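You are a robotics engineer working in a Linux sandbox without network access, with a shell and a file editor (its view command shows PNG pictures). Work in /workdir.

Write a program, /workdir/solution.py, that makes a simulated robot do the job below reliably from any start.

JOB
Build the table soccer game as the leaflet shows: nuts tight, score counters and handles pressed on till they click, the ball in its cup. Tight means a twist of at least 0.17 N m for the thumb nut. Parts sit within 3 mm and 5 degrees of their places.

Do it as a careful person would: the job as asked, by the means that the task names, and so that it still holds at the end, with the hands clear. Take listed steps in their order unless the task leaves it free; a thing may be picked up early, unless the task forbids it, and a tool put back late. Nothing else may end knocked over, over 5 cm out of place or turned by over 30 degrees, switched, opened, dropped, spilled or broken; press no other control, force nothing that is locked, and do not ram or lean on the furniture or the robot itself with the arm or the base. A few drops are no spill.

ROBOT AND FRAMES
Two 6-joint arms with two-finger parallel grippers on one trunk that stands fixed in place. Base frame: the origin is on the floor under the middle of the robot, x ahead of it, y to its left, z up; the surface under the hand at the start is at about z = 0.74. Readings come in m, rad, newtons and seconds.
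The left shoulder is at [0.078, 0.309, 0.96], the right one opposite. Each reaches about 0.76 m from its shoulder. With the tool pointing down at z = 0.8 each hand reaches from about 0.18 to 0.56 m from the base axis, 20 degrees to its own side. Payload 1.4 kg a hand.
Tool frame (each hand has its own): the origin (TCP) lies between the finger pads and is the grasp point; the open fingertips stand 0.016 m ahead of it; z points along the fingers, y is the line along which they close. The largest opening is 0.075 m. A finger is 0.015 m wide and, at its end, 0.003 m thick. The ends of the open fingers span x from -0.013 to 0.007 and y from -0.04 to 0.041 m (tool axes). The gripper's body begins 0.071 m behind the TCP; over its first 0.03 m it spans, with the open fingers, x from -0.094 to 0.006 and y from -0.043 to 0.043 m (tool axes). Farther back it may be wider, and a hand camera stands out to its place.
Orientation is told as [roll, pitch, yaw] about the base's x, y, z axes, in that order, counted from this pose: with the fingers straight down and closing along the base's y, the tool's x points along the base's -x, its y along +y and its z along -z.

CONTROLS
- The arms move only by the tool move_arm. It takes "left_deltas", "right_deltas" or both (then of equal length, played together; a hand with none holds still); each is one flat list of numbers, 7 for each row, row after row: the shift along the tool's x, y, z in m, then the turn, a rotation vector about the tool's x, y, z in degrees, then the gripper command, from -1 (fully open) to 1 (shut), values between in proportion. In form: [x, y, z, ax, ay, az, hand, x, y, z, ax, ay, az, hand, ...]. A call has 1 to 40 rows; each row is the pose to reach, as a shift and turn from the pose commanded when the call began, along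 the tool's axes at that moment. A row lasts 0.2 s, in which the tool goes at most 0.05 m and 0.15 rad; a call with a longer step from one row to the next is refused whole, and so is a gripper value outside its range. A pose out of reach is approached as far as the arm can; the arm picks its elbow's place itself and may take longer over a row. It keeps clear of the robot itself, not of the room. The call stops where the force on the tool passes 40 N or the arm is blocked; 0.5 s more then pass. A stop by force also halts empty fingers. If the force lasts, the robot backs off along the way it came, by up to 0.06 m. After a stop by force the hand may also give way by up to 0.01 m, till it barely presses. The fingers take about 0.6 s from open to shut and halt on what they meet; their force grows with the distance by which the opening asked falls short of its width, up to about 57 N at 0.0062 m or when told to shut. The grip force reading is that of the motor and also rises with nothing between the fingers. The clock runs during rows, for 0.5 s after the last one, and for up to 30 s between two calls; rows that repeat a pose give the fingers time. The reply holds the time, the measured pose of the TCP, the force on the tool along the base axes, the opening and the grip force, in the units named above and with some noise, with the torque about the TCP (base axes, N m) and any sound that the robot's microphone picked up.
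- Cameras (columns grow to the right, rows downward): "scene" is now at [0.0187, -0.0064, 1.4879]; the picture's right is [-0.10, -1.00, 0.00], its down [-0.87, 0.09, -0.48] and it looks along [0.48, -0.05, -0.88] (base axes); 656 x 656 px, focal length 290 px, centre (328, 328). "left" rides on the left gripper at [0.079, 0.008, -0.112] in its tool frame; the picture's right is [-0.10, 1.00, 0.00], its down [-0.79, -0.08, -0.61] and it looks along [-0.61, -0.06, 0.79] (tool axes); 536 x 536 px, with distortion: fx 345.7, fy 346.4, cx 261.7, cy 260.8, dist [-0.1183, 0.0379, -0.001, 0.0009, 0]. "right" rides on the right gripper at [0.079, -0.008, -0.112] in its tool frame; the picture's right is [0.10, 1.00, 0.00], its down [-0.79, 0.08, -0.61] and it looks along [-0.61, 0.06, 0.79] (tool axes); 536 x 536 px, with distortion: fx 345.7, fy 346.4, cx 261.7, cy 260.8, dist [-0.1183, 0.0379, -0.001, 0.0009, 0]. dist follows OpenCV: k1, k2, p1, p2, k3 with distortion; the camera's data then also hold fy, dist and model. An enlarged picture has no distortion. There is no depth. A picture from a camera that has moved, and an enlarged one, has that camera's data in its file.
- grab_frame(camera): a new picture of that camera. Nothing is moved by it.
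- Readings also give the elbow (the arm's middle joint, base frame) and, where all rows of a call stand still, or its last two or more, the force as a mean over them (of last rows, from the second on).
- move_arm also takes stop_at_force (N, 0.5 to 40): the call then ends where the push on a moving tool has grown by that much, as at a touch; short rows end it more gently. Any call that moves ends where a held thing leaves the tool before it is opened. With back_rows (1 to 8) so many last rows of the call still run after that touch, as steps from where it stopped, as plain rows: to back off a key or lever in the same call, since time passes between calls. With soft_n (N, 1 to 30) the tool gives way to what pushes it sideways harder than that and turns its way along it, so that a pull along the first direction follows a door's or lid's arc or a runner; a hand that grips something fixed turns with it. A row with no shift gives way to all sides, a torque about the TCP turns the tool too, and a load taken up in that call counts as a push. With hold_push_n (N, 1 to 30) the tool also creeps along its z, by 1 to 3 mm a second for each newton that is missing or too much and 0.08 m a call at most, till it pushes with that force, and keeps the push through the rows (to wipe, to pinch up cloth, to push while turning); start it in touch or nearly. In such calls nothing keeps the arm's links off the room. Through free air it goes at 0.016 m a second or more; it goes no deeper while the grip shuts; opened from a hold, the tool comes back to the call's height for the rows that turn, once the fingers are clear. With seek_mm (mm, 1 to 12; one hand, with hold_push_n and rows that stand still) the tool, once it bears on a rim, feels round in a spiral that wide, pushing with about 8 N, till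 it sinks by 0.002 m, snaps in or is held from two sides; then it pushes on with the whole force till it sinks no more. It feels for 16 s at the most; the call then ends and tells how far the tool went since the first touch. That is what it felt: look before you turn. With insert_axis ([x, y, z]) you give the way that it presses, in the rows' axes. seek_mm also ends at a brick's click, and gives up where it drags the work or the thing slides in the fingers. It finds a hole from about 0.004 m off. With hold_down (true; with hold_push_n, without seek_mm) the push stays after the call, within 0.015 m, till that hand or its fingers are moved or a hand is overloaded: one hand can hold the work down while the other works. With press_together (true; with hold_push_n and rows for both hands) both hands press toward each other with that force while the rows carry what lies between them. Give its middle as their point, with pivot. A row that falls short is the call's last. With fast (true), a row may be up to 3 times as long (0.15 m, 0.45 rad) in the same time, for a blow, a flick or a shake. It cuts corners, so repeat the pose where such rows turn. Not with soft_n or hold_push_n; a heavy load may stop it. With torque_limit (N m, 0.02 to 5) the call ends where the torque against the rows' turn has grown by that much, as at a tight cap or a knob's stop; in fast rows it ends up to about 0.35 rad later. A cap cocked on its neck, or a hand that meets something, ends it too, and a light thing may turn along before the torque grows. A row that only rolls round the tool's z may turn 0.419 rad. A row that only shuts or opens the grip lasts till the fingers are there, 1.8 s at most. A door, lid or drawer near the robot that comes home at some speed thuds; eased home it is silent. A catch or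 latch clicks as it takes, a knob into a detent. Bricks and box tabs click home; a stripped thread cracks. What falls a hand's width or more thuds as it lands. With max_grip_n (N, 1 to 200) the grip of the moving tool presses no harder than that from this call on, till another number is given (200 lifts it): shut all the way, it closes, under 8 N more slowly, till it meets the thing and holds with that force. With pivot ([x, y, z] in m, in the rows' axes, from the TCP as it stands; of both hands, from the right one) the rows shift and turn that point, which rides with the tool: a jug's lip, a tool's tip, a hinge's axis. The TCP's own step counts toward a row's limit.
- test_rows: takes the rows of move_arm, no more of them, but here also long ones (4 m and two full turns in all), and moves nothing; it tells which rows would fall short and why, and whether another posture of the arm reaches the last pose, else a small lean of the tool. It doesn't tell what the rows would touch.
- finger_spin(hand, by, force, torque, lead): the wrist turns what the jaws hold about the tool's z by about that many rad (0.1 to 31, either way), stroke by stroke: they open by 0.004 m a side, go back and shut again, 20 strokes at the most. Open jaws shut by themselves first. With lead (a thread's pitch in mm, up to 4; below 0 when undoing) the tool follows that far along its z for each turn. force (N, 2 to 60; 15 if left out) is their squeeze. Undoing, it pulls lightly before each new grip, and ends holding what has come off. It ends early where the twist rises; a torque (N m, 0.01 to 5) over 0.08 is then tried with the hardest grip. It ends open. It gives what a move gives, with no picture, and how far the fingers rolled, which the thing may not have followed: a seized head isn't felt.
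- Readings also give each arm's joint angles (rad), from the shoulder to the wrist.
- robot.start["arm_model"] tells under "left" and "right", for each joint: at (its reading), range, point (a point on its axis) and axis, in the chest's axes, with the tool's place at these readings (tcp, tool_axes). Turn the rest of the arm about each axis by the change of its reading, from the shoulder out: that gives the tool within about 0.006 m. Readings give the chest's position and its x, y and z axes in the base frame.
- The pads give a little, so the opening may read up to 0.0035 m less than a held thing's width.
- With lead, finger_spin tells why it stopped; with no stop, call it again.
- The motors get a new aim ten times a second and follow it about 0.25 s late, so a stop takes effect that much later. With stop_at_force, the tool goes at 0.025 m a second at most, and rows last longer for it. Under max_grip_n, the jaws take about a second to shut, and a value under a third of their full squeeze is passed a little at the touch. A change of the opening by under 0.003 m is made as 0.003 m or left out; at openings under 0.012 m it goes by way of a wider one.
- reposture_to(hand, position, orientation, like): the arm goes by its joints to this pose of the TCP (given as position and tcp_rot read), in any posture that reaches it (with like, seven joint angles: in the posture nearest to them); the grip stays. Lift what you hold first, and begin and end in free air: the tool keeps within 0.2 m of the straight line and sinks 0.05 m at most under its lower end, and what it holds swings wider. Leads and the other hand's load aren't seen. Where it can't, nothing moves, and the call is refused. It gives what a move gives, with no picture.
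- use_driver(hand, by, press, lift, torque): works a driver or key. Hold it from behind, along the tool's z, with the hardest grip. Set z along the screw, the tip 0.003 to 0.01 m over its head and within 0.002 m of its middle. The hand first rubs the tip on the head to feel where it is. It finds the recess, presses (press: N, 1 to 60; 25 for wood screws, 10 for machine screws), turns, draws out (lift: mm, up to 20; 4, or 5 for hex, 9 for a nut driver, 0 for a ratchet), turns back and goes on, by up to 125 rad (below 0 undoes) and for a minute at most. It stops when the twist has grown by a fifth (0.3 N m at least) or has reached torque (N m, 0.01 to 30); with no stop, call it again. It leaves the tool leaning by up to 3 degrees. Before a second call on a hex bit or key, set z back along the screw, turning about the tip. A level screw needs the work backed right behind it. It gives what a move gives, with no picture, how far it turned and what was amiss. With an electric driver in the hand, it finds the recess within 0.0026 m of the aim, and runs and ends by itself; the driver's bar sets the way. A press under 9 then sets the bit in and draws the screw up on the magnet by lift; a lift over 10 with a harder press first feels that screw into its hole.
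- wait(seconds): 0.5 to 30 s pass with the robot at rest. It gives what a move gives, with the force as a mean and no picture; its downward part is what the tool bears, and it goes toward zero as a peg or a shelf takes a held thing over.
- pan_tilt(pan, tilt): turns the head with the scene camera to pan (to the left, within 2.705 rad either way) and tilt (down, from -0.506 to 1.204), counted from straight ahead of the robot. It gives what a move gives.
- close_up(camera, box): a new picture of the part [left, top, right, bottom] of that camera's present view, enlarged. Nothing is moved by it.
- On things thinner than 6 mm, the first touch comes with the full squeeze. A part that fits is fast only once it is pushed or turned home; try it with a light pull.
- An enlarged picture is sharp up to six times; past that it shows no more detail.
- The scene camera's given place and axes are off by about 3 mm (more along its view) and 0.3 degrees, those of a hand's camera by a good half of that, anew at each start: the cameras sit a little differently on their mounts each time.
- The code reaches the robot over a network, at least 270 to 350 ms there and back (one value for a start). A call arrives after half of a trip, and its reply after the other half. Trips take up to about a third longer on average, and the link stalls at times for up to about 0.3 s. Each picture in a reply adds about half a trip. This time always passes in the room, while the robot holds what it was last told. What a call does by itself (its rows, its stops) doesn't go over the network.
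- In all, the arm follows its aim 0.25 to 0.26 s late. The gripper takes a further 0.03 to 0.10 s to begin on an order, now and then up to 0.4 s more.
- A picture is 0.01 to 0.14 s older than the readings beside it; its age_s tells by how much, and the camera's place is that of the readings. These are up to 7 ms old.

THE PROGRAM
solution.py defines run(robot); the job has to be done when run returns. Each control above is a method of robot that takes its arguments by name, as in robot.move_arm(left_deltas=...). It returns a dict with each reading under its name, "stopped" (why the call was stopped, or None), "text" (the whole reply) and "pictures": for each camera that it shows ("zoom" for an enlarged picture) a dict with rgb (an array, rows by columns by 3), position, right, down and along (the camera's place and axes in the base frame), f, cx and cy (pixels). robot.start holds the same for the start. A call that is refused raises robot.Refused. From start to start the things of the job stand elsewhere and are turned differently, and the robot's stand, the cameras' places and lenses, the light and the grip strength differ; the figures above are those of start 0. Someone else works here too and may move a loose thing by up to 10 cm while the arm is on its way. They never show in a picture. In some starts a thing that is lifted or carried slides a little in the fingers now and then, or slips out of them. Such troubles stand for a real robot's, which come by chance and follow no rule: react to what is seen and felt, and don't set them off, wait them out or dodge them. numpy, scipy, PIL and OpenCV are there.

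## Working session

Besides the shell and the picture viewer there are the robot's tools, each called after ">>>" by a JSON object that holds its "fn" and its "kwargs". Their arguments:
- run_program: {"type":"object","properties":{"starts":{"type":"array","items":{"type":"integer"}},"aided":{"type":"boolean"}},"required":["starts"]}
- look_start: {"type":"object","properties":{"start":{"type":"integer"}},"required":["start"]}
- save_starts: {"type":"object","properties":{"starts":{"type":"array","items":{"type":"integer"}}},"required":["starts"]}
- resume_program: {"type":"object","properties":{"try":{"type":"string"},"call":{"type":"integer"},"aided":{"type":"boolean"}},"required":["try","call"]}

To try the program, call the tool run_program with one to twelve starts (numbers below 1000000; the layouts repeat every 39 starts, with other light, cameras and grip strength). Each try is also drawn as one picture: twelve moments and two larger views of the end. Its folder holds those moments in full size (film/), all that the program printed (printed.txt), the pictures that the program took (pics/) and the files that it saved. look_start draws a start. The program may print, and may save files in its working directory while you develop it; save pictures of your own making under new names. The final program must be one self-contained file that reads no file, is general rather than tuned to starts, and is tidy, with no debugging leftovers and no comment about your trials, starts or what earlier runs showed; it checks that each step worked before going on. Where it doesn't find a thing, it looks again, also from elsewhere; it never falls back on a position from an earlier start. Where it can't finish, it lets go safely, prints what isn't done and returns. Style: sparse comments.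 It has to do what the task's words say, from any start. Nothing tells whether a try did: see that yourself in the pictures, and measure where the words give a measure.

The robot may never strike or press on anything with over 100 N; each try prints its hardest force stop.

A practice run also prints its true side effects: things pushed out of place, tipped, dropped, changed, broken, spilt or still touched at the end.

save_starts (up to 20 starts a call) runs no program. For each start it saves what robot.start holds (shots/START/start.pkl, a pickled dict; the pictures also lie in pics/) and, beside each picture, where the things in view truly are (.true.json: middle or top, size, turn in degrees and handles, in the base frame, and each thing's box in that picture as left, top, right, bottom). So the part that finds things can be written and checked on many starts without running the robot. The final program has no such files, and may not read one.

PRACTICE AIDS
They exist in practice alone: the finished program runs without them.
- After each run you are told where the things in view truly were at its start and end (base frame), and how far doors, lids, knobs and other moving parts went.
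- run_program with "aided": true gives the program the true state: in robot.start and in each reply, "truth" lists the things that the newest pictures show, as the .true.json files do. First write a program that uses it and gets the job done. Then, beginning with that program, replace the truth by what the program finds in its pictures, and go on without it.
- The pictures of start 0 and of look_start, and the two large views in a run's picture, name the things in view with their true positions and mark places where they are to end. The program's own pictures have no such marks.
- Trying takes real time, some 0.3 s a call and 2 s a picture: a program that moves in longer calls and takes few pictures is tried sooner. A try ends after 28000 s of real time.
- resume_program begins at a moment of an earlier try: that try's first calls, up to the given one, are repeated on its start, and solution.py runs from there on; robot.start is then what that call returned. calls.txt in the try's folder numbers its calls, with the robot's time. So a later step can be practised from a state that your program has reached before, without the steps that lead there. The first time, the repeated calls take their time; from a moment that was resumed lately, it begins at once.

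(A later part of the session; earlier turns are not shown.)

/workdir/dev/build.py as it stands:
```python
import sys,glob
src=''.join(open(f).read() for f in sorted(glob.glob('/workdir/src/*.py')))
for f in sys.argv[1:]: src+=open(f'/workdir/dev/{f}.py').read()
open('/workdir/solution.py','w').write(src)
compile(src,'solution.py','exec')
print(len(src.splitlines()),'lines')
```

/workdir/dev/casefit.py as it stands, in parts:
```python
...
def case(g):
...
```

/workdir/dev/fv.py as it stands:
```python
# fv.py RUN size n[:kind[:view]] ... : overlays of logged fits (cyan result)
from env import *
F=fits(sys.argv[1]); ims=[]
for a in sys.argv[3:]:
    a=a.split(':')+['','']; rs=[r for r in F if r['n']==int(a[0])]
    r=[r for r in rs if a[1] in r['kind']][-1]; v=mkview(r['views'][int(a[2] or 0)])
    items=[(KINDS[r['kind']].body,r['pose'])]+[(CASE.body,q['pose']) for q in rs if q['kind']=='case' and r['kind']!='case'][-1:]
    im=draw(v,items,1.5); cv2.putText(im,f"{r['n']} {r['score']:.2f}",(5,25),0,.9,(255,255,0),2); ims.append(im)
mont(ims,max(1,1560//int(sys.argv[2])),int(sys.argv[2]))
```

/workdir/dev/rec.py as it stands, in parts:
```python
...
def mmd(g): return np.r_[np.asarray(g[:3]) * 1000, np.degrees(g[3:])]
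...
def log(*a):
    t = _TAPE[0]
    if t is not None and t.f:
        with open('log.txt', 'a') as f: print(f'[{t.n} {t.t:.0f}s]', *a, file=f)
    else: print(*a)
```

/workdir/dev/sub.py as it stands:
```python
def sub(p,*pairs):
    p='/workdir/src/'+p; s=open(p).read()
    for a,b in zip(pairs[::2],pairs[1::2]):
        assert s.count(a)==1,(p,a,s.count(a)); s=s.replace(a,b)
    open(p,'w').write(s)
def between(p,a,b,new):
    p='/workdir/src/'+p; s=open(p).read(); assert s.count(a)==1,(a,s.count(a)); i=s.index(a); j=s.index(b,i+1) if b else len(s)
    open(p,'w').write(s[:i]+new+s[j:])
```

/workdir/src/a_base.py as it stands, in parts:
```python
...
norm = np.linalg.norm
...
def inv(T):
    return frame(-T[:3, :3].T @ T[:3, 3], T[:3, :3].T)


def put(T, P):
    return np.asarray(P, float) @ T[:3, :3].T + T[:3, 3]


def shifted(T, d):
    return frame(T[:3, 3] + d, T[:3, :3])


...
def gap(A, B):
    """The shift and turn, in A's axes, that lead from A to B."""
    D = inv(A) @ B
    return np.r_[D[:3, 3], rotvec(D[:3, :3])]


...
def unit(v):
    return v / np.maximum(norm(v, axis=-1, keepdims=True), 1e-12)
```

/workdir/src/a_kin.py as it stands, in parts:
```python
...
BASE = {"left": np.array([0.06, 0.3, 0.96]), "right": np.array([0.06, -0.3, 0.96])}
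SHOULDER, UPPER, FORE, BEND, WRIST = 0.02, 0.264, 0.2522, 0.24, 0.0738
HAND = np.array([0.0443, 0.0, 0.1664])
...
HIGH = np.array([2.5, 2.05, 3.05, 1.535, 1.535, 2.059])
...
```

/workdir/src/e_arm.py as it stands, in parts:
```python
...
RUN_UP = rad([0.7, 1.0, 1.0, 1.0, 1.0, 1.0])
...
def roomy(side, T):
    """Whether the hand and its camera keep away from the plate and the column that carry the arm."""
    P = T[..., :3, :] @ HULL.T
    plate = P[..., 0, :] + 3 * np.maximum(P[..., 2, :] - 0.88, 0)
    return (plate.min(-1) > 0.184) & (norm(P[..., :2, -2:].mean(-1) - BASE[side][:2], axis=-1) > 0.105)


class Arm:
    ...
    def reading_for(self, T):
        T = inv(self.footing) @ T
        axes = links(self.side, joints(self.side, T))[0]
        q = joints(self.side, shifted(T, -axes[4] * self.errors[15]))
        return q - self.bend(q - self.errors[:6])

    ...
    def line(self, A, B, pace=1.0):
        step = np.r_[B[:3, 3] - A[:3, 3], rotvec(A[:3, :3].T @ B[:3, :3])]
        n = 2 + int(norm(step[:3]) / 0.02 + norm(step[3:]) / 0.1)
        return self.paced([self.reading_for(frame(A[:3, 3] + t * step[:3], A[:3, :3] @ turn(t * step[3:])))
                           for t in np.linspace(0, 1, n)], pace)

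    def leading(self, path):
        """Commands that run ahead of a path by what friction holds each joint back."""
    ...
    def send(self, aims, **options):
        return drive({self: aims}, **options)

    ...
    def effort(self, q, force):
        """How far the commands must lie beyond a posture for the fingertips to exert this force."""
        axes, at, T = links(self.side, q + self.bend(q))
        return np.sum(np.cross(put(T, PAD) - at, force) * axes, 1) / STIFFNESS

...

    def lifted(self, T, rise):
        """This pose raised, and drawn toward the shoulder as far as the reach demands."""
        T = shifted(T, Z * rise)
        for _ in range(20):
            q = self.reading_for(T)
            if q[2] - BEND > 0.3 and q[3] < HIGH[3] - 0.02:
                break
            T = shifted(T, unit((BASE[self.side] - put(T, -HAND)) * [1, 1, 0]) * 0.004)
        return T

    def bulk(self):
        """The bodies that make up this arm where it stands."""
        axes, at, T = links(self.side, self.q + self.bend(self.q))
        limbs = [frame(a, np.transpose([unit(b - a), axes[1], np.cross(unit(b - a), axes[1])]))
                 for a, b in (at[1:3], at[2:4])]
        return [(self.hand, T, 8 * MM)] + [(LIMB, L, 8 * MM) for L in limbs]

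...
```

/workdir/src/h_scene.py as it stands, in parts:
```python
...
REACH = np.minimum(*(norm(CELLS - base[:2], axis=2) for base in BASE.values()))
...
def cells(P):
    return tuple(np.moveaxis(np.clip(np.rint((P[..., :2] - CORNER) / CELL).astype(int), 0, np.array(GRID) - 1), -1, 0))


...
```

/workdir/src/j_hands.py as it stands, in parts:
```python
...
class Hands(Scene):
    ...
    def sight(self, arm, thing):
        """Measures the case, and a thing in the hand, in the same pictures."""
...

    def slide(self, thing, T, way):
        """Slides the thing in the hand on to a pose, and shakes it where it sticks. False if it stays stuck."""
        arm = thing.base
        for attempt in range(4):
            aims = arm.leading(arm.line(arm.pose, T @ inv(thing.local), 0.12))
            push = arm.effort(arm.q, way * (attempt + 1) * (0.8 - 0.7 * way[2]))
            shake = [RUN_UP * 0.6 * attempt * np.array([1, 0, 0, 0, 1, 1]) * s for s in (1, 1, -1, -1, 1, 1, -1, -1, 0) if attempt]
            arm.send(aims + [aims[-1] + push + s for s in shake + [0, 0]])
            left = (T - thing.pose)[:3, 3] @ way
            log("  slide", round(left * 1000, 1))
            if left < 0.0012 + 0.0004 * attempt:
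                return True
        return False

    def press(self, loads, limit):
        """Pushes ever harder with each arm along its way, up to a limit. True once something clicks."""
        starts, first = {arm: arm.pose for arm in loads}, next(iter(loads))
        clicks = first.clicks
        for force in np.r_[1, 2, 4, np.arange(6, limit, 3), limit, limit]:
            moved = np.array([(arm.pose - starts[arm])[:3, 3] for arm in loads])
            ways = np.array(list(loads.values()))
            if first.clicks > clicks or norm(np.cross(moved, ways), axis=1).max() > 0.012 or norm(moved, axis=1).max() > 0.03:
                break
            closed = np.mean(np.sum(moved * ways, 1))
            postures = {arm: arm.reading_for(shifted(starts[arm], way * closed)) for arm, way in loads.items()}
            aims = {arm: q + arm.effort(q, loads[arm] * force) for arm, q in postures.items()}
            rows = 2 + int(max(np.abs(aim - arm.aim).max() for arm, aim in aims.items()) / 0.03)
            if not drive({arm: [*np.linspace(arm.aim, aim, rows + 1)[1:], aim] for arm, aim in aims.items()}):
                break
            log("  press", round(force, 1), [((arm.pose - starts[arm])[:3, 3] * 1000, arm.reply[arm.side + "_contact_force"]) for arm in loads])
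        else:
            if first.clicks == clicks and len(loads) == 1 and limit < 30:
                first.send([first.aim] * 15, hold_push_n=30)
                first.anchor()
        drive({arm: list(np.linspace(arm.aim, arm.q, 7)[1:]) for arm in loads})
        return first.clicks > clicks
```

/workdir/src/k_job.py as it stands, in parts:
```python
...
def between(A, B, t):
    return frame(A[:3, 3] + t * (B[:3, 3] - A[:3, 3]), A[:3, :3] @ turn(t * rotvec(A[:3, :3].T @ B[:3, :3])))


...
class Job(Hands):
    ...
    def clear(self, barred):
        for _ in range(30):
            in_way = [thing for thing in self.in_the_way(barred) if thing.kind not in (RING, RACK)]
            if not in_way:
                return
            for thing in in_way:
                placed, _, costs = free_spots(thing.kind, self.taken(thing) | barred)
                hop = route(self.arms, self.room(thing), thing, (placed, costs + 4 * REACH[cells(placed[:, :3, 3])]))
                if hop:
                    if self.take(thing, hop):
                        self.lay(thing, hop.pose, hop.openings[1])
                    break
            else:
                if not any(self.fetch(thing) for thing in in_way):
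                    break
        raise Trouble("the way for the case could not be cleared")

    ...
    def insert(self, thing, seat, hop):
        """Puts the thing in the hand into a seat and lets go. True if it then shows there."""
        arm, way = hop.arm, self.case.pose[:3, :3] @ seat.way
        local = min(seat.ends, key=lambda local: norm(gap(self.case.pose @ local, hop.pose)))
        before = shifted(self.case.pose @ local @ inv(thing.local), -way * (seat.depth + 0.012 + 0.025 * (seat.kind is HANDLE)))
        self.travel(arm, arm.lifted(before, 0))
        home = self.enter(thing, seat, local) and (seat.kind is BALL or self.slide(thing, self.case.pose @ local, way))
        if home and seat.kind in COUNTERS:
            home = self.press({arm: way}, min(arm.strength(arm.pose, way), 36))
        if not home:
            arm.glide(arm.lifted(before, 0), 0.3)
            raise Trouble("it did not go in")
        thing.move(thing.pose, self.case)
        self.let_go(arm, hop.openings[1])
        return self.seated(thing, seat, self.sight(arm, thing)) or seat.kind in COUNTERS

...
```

```bash
cd /workdir/dev && python3 - <<'E'
from sub import *
between('e_arm.py','    def lifted(self, T, rise):','    def bulk(','''    def lifted(self, T, rise):
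        """This pose raised, and drawn in or pushed out as far as the arm's reach and its column demand."""
        T = shifted(T, Z * rise)
        for _ in range(25):
            q, outward = self.reading_for(T), unit((put(T, -HAND) - BASE[self.side]) * [1, 1, 0])
            if not roomy(self.side, T):
                T = shifted(T, (outward + X) * 0.002)
            elif q[2] - BEND < 0.3 or q[3] > HIGH[3] - 0.02:
                T = shifted(T, outward * -0.004)
            else:
                break
        return T

''')
between('j_hands.py','    def slide(self, thing, T, way):','    def press(','''    def slide(self, thing, local, way):
        """Slides the thing in the hand on to its place, and shakes it where it sticks. False if it stays stuck."""
        arm, bias = thing.base, np.zeros(3)
        for attempt in range(5):
            W = self.case.pose @ local @ inv(thing.local)
            aims = arm.leading(arm.line(arm.pose, shifted(W, -bias), 0.12))
            push = arm.effort(arm.q, way * (attempt + 1) * (0.7 - 0.6 * way[2]))
            shake = [RUN_UP * 0.3 * attempt * np.array([1, 0, 0, 0, 1, 1]) * s for s in (1, 1, -1, -1, 1, 1, -1, -1, 0) if attempt > 1]
            arm.send(aims + [aims[-1] + push + s for s in shake + [0, 0]])
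            if (W - arm.pose)[:3, 3] @ way > 0.0012:
                self.sight(arm, thing)
            miss = (thing.pose - self.case.pose @ local)[:3, 3]
            log("  slide", round(-miss @ way * 1000, 1), mmd(gap(self.case.pose @ local, thing.pose)))
            if -miss @ way < 0.0012 + 0.0003 * attempt:
                return True
            bias += 0.7 * (miss - way * (miss @ way))
        return False

''')
sub('k_job.py','self.slide(thing, self.case.pose @ local, way)','self.slide(thing, local, way)',
 'costs + 4 * REACH[cells(placed[:, :3, 3])]','costs + 4 * norm(placed[:, :3, 3] - BASE["right"], axis=1)')
E
cd /workdir && python3 dev/build.py rec ck x3
```

```text
2316 lines
```

>>> {"fn": "run_program", "kwargs": {"starts": [0,1,8,15]}}

```text
start 0: the program ran to its end; ended at 1359 s after 632 calls; force stops 0; side effects: none; picture: runs/040_start0/film.png
truly, at the start (base frame, m): soccer game case middle [0.509, -0.195, 0.781], turned -90.0 degrees; red defense rod middle [0.52, 0.379, 0.776], turned -87.0 degrees; blue attack rod middle [0.514, 0.289, 0.776], turned -95.0 degrees; red attack rod middle [0.524, 0.424, 0.776], turned -95.0 degrees; blue defense rod middle [0.517, 0.334, 0.776], turned -87.0 degrees; goal middle [0.298, -0.094, 0.76], turned 92.0 degrees; side rail middle [0.505, -0.058, 0.746], turned -95.0 degrees; goal middle [0.376, -0.514, 0.76], turned 162.0 degrees; side rail middle [0.504, -0.417, 0.746], turned -93.0 degrees; rod handle middle [0.347, 0.053, 0.75], turned 179.0 degrees; thumb nut middle [0.551, 0.213, 0.746], turned 43.0 degrees; rod handle middle [0.39, 0.025, 0.75], turned 0.0 degrees; thumb nut middle [0.473, 0.196, 0.746], turned -85.0 degrees; rod handle middle [0.468,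 0.054, 0.75], turned -172.0 degrees; thumb nut middle [0.299, 0.194, 0.746], turned 44.0 degrees; rod handle middle [0.51, 0.025, 0.75], turned 0.0 degrees
truly, at the end (base frame, m): soccer game case middle [0.412, -0.208, 0.781], turned -86.0 degrees; red defense rod middle [0.313, -0.2, 0.785], turned -176.0 degrees; blue attack rod middle [0.38, -0.223, 0.785], turned -176.0 degrees; red attack rod middle [0.446, -0.192, 0.785], turned 3.0 degrees; blue defense rod middle [0.543, 0.118, 0.767], turned -165.0 degrees; goal middle [0.259, -0.218, 0.774], turned 93.0 degrees; side rail middle [0.505, -0.058, 0.746], turned -95.0 degrees; goal middle [0.566, -0.198, 0.774], turned -87.0 degrees; side rail middle [0.504, -0.417, 0.746], turned -93.0 degrees; small ball middle [0.631, -0.369, 0.751], turned -8.0 degrees; rod handle middle [0.347, 0.053, 0.75], turned 179.0 degrees; thumb nut middle [0.551, 0.213, 0.746], turned 43.0 degrees; rod handle middle [0.39, 0.025, 0.75], turned 0.0 degrees; thumb nut middle [0.473, 0.196, 0.746], turned -85.0 degrees; rod handle middle [0.468, 0.054, 0.75], turned -172.0 degrees; thumb nut middle [0.299, 0.194, 0.746], turned 44.0 degrees
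blue defense rod: the case is not where it was
blue defense rod: a blue defense rod was not found
blue defense rod: a blue defense rod was not found
blue defense rod: a blue defense rod was not found
blue defense rod: a blue defense rod was not found
blue defense rod: a blue defense rod was not found
Traceback (most recent call last):
  File "solution.py", line 2312, in run
    S.build()
    ~~~~~~~^^
  File "solution.py", line 1960, in build
    self.complete(seat)
    ~~~~~~~~~~~~~^^^^^^
  File "solution.py", line 1982, in complete
    raise Trouble(f"the {seat.name} could not be fitted")
<run_path>.Trouble: the blue defense rod could not be fitted

start 1: the program ran to its end; ended at 2763 s after 1367 calls; force stops 0; side effects: kicker counter0 is still touched; picture: runs/040_start1/film.png
truly, at the start (base frame, m): soccer game case middle [0.501, -0.101, 0.781], turned -88.0 degrees; red defense rod middle [0.441, 0.47, 0.776], turned -137.0 degrees; blue attack rod middle [0.466, 0.383, 0.776], turned -138.0 degrees; red attack rod middle [0.428, 0.513, 0.776], turned -138.0 degrees; blue defense rod middle [0.453, 0.427, 0.776], turned -137.0 degrees; goal middle [0.304, -0.313, 0.76], turned -34.0 degrees; side rail middle [0.441, 0.275, 0.746], turned -90.0 degrees; goal middle [0.393, -0.292, 0.76], turned -99.0 degrees; side rail middle [0.471, -0.404, 0.746], turned 102.0 degrees; small ball middle [0.279, -0.142, 0.751], turned 128.0 degrees; rod handle middle [0.297, 0.061, 0.75], turned 164.0 degrees; thumb nut middle [0.288, 0.146, 0.746], turned 56.0 degrees; rod handle middle [0.375, 0.158, 0.75], turned -6.0 degrees; thumb nut middle [0.527, 0.2, 0.746], turned 167.0 degrees; rod handle middle [0.444, 0.108, 0.75], turned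 -162.0 degrees; thumb nut middle [0.648, 0.205, 0.746], turned -88.0 degrees
truly, at the end (base frame, m): soccer game case middle [0.404, -0.15, 0.781], turned -76.0 degrees; red defense rod middle [0.305, -0.161, 0.785], turned 14.0 degrees; blue attack rod middle [0.375, -0.17, 0.785], turned 14.0 degrees; red attack rod middle [0.434, -0.127, 0.785], turned 104.0 degrees; blue defense rod middle [0.504, -0.136, 0.785], turned 104.0 degrees; goal middle [0.554, -0.112, 0.774], turned -76.0 degrees; side rail middle [0.427, -0.235, 0.804], turned -76.0 degrees; goal middle [0.256, -0.188, 0.774], turned 104.0 degrees; side rail middle [0.382, -0.063, 0.804], turned 105.0 degrees; small ball middle [0.453, -0.322, 0.751], turned 128.0 degrees; thumb nut middle [0.255, -0.096, 0.816], turned -170.0 degrees; rod handle middle [0.375, 0.158, 0.75], turned -6.0 degrees; thumb nut middle [0.511, -0.031, 0.816], turned 118.0 degrees; rod handle middle [0.444, 0.108, 0.75], turned -162.0 degrees; thumb nut middle [0.555, -0.203, 0.816], turned 89.0 degrees; rod handle middle [0.507, 0.062, 0.75], turned 20.0 degrees
thumb nut: the case is not where it was
thumb nut: a stroke was cut short
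thumb nut: a stroke was cut short
thumb nut: a stroke was cut short
thumb nut: a stroke was cut short
red score counter: it did not go in
red score counter: it did not go in
red score counter: it did not go in
red score counter: there is no room for the red score counter
red score counter: there is no room for the red score counter
red score counter: there is no room for the red score counter
Traceback (most recent call last):
  File "solution.py", line 2312, in run
    S.build()
    ~~~~~~~^^
  File "solution.py", line 1960, in build
    self.complete(seat)
    ~~~~~~~~~~~~~^^^^^^
  File "solution.py", line 1982, in complete
    raise Trouble(f"the {seat.name} could not be fitted")
<run_path>.Trouble: the red score counter could not be fitted

start 8: the program ran to its end; ended at 2583 s after 1063 calls; force stops 0; side effects: none; picture: runs/040_start8/film.png
truly, at the start (base frame, m): soccer game case middle [0.468, -0.149, 0.781], turned -88.0 degrees; red defense rod middle [0.456, 0.432, 0.776], turned -137.0 degrees; blue attack rod middle [0.484, 0.347, 0.776], turned -137.0 degrees; red attack rod middle [0.442, 0.475, 0.776], turned -137.0 degrees; blue defense rod middle [0.47, 0.39, 0.776], turned -137.0 degrees; goal middle [0.253, -0.159, 0.76], turned 83.0 degrees; side rail middle [0.435, 0.175, 0.746], turned -106.0 degrees; goal middle [0.528, -0.34, 0.76], turned 35.0 degrees; side rail middle [0.45, -0.435, 0.746], turned 83.0 degrees; small ball middle [0.34, -0.353, 0.751], turned -102.0 degrees; rod handle middle [0.285, 0.057, 0.75], turned -159.0 degrees; thumb nut middle [0.559, 0.001, 0.746], turned -71.0 degrees; rod handle middle [0.34, 0.075, 0.75], turned 0.0 degrees; thumb nut middle [0.344, -0.001, 0.746], turned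 -173.0 degrees; rod handle middle [0.404, 0.043, 0.75], turned -163.0 degrees; thumb nut middle [0.243, 0.141, 0.746], turned 106.0 degrees
truly, at the end (base frame, m): soccer game case middle [0.392, -0.19, 0.781], turned -77.0 degrees; red defense rod middle [0.293, -0.198, 0.785], turned -167.0 degrees; blue attack rod middle [0.363, -0.211, 0.785], turned 13.0 degrees; red attack rod middle [0.424, -0.17, 0.785], turned -172.0 degrees; blue defense rod middle [0.493, -0.18, 0.785], turned -167.0 degrees; goal middle [0.543, -0.156, 0.774], turned -77.0 degrees; side rail middle [0.289, 0.286, 0.746], turned -179.0 degrees; goal middle [0.243, -0.225, 0.774], turned 104.0 degrees; side rail middle [0.372, -0.103, 0.804], turned 103.0 degrees; small ball middle [0.34, -0.353, 0.751], turned -102.0 degrees; rod handle middle [0.285, 0.057, 0.75], turned -159.0 degrees; thumb nut middle [0.559, 0.001, 0.746], turned -71.0 degrees; rod handle middle [0.34, 0.075, 0.75], turned 0.0 degrees; rod handle middle [0.404, 0.043, 0.75], turned -163.0 degrees; thumb nut middle [0.243, 0.141, 0.746], turned 106.0 degrees; rod handle middle [0.457, 0.062, 0.75], turned -4.0 degrees
side rail: the side rail was dropped
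side rail: it does not stay in its place
side rail: it does not stay in its place
side rail: it does not stay in its place
side rail: it does not stay in its place
side rail: it does not stay in its place
Traceback (most recent call last):
  File "solution.py", line 2312, in run
    S.build()
    ~~~~~~~^^
  File "solution.py", line 1960, in build
    self.complete(seat)
    ~~~~~~~~~~~~~^^^^^^
  File "solution.py", line 1982, in complete
    raise Trouble(f"the {seat.name} could not be fitted")
<run_path>.Trouble: the side rail could not be fitted

start 15: the program ran to its end; ended at 1491 s after 667 calls; force stops 0; side effects: none; picture: runs/040_start15/film.png
truly, at the start (base frame, m): soccer game case middle [0.51, -0.156, 0.781], turned 92.0 degrees; red defense rod middle [0.6, 0.41, 0.776], turned -85.0 degrees; blue attack rod middle [0.592, 0.321, 0.776], turned -95.0 degrees; red attack rod middle [0.604, 0.455, 0.776], turned -95.0 degrees; blue defense rod middle [0.596, 0.366, 0.776], turned -85.0 degrees; goal middle [0.504, -0.553, 0.76], turned 6.0 degrees; side rail middle [0.492, 0.219, 0.746], turned -96.0 degrees; goal middle [0.494, -0.496, 0.76], turned 10.0 degrees; side rail middle [0.469, -0.436, 0.746], turned -94.0 degrees; small ball middle [0.414, -0.352, 0.751], turned -108.0 degrees; rod handle middle [0.426, 0.116, 0.75], turned -160.0 degrees; thumb nut middle [0.297, 0.161, 0.746], turned 117.0 degrees; rod handle middle [0.341, -0.008, 0.75], turned -18.0 degrees; thumb nut middle [0.368, 0.333, 0.746], turned -65.0 degrees; rod handle middle [0.451, 0.022, 0.75], turned 156.0 degrees; rod handle middle [0.506, 0.006, 0.75], turned -11.0 degrees
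truly, at the end (base frame, m): soccer game case middle [0.404, -0.209, 0.781], turned 92.0 degrees; red defense rod middle [0.504, -0.22, 0.785], turned -178.0 degrees; blue attack rod middle [0.498, -0.044, 0.746], turned 96.0 degrees; red attack rod middle [0.37, -0.223, 0.785], turned -178.0 degrees; blue defense rod middle [0.596, 0.366, 0.776], turned 85.0 degrees; goal middle [0.249, -0.215, 0.774], turned 92.0 degrees; side rail middle [0.492, 0.219, 0.746], turned -96.0 degrees; goal middle [0.557, -0.202, 0.774], turned -88.0 degrees; side rail middle [0.469, -0.436, 0.746], turned -94.0 degrees; small ball middle [0.414, -0.352, 0.751], turned -108.0 degrees; rod handle middle [0.426, 0.116, 0.75], turned -160.0 degrees; thumb nut middle [0.297, 0.161, 0.746], turned 117.0 degrees; rod handle middle [0.341, -0.008, 0.75], turned -18.0 degrees; thumb nut middle [0.368, 0.333, 0.746], turned -65.0 degrees; rod handle middle [0.451, 0.022, 0.75], turned 157.0 degrees; rod handle middle [0.511, 0.015, 0.75], turned -20.0 degrees
blue attack rod: it did not go in
blue attack rod: a blue attack rod was not found
blue attack rod: a blue attack rod was not found
blue attack rod: a blue attack rod was not found
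blue attack rod: a blue attack rod was not found
blue attack rod: a blue attack rod was not found
Traceback (most recent call last):
  File "solution.py", line 2312, in run
    S.build()
    ~~~~~~~^^
  File "solution.py", line 1960, in build
    self.complete(seat)
    ~~~~~~~~~~~~~^^^^^^
  File "solution.py", line 1982, in complete
    raise Trouble(f"the {seat.name} could not be fitted")
<run_path>.Trouble: the blue attack rod could not be fitted
```

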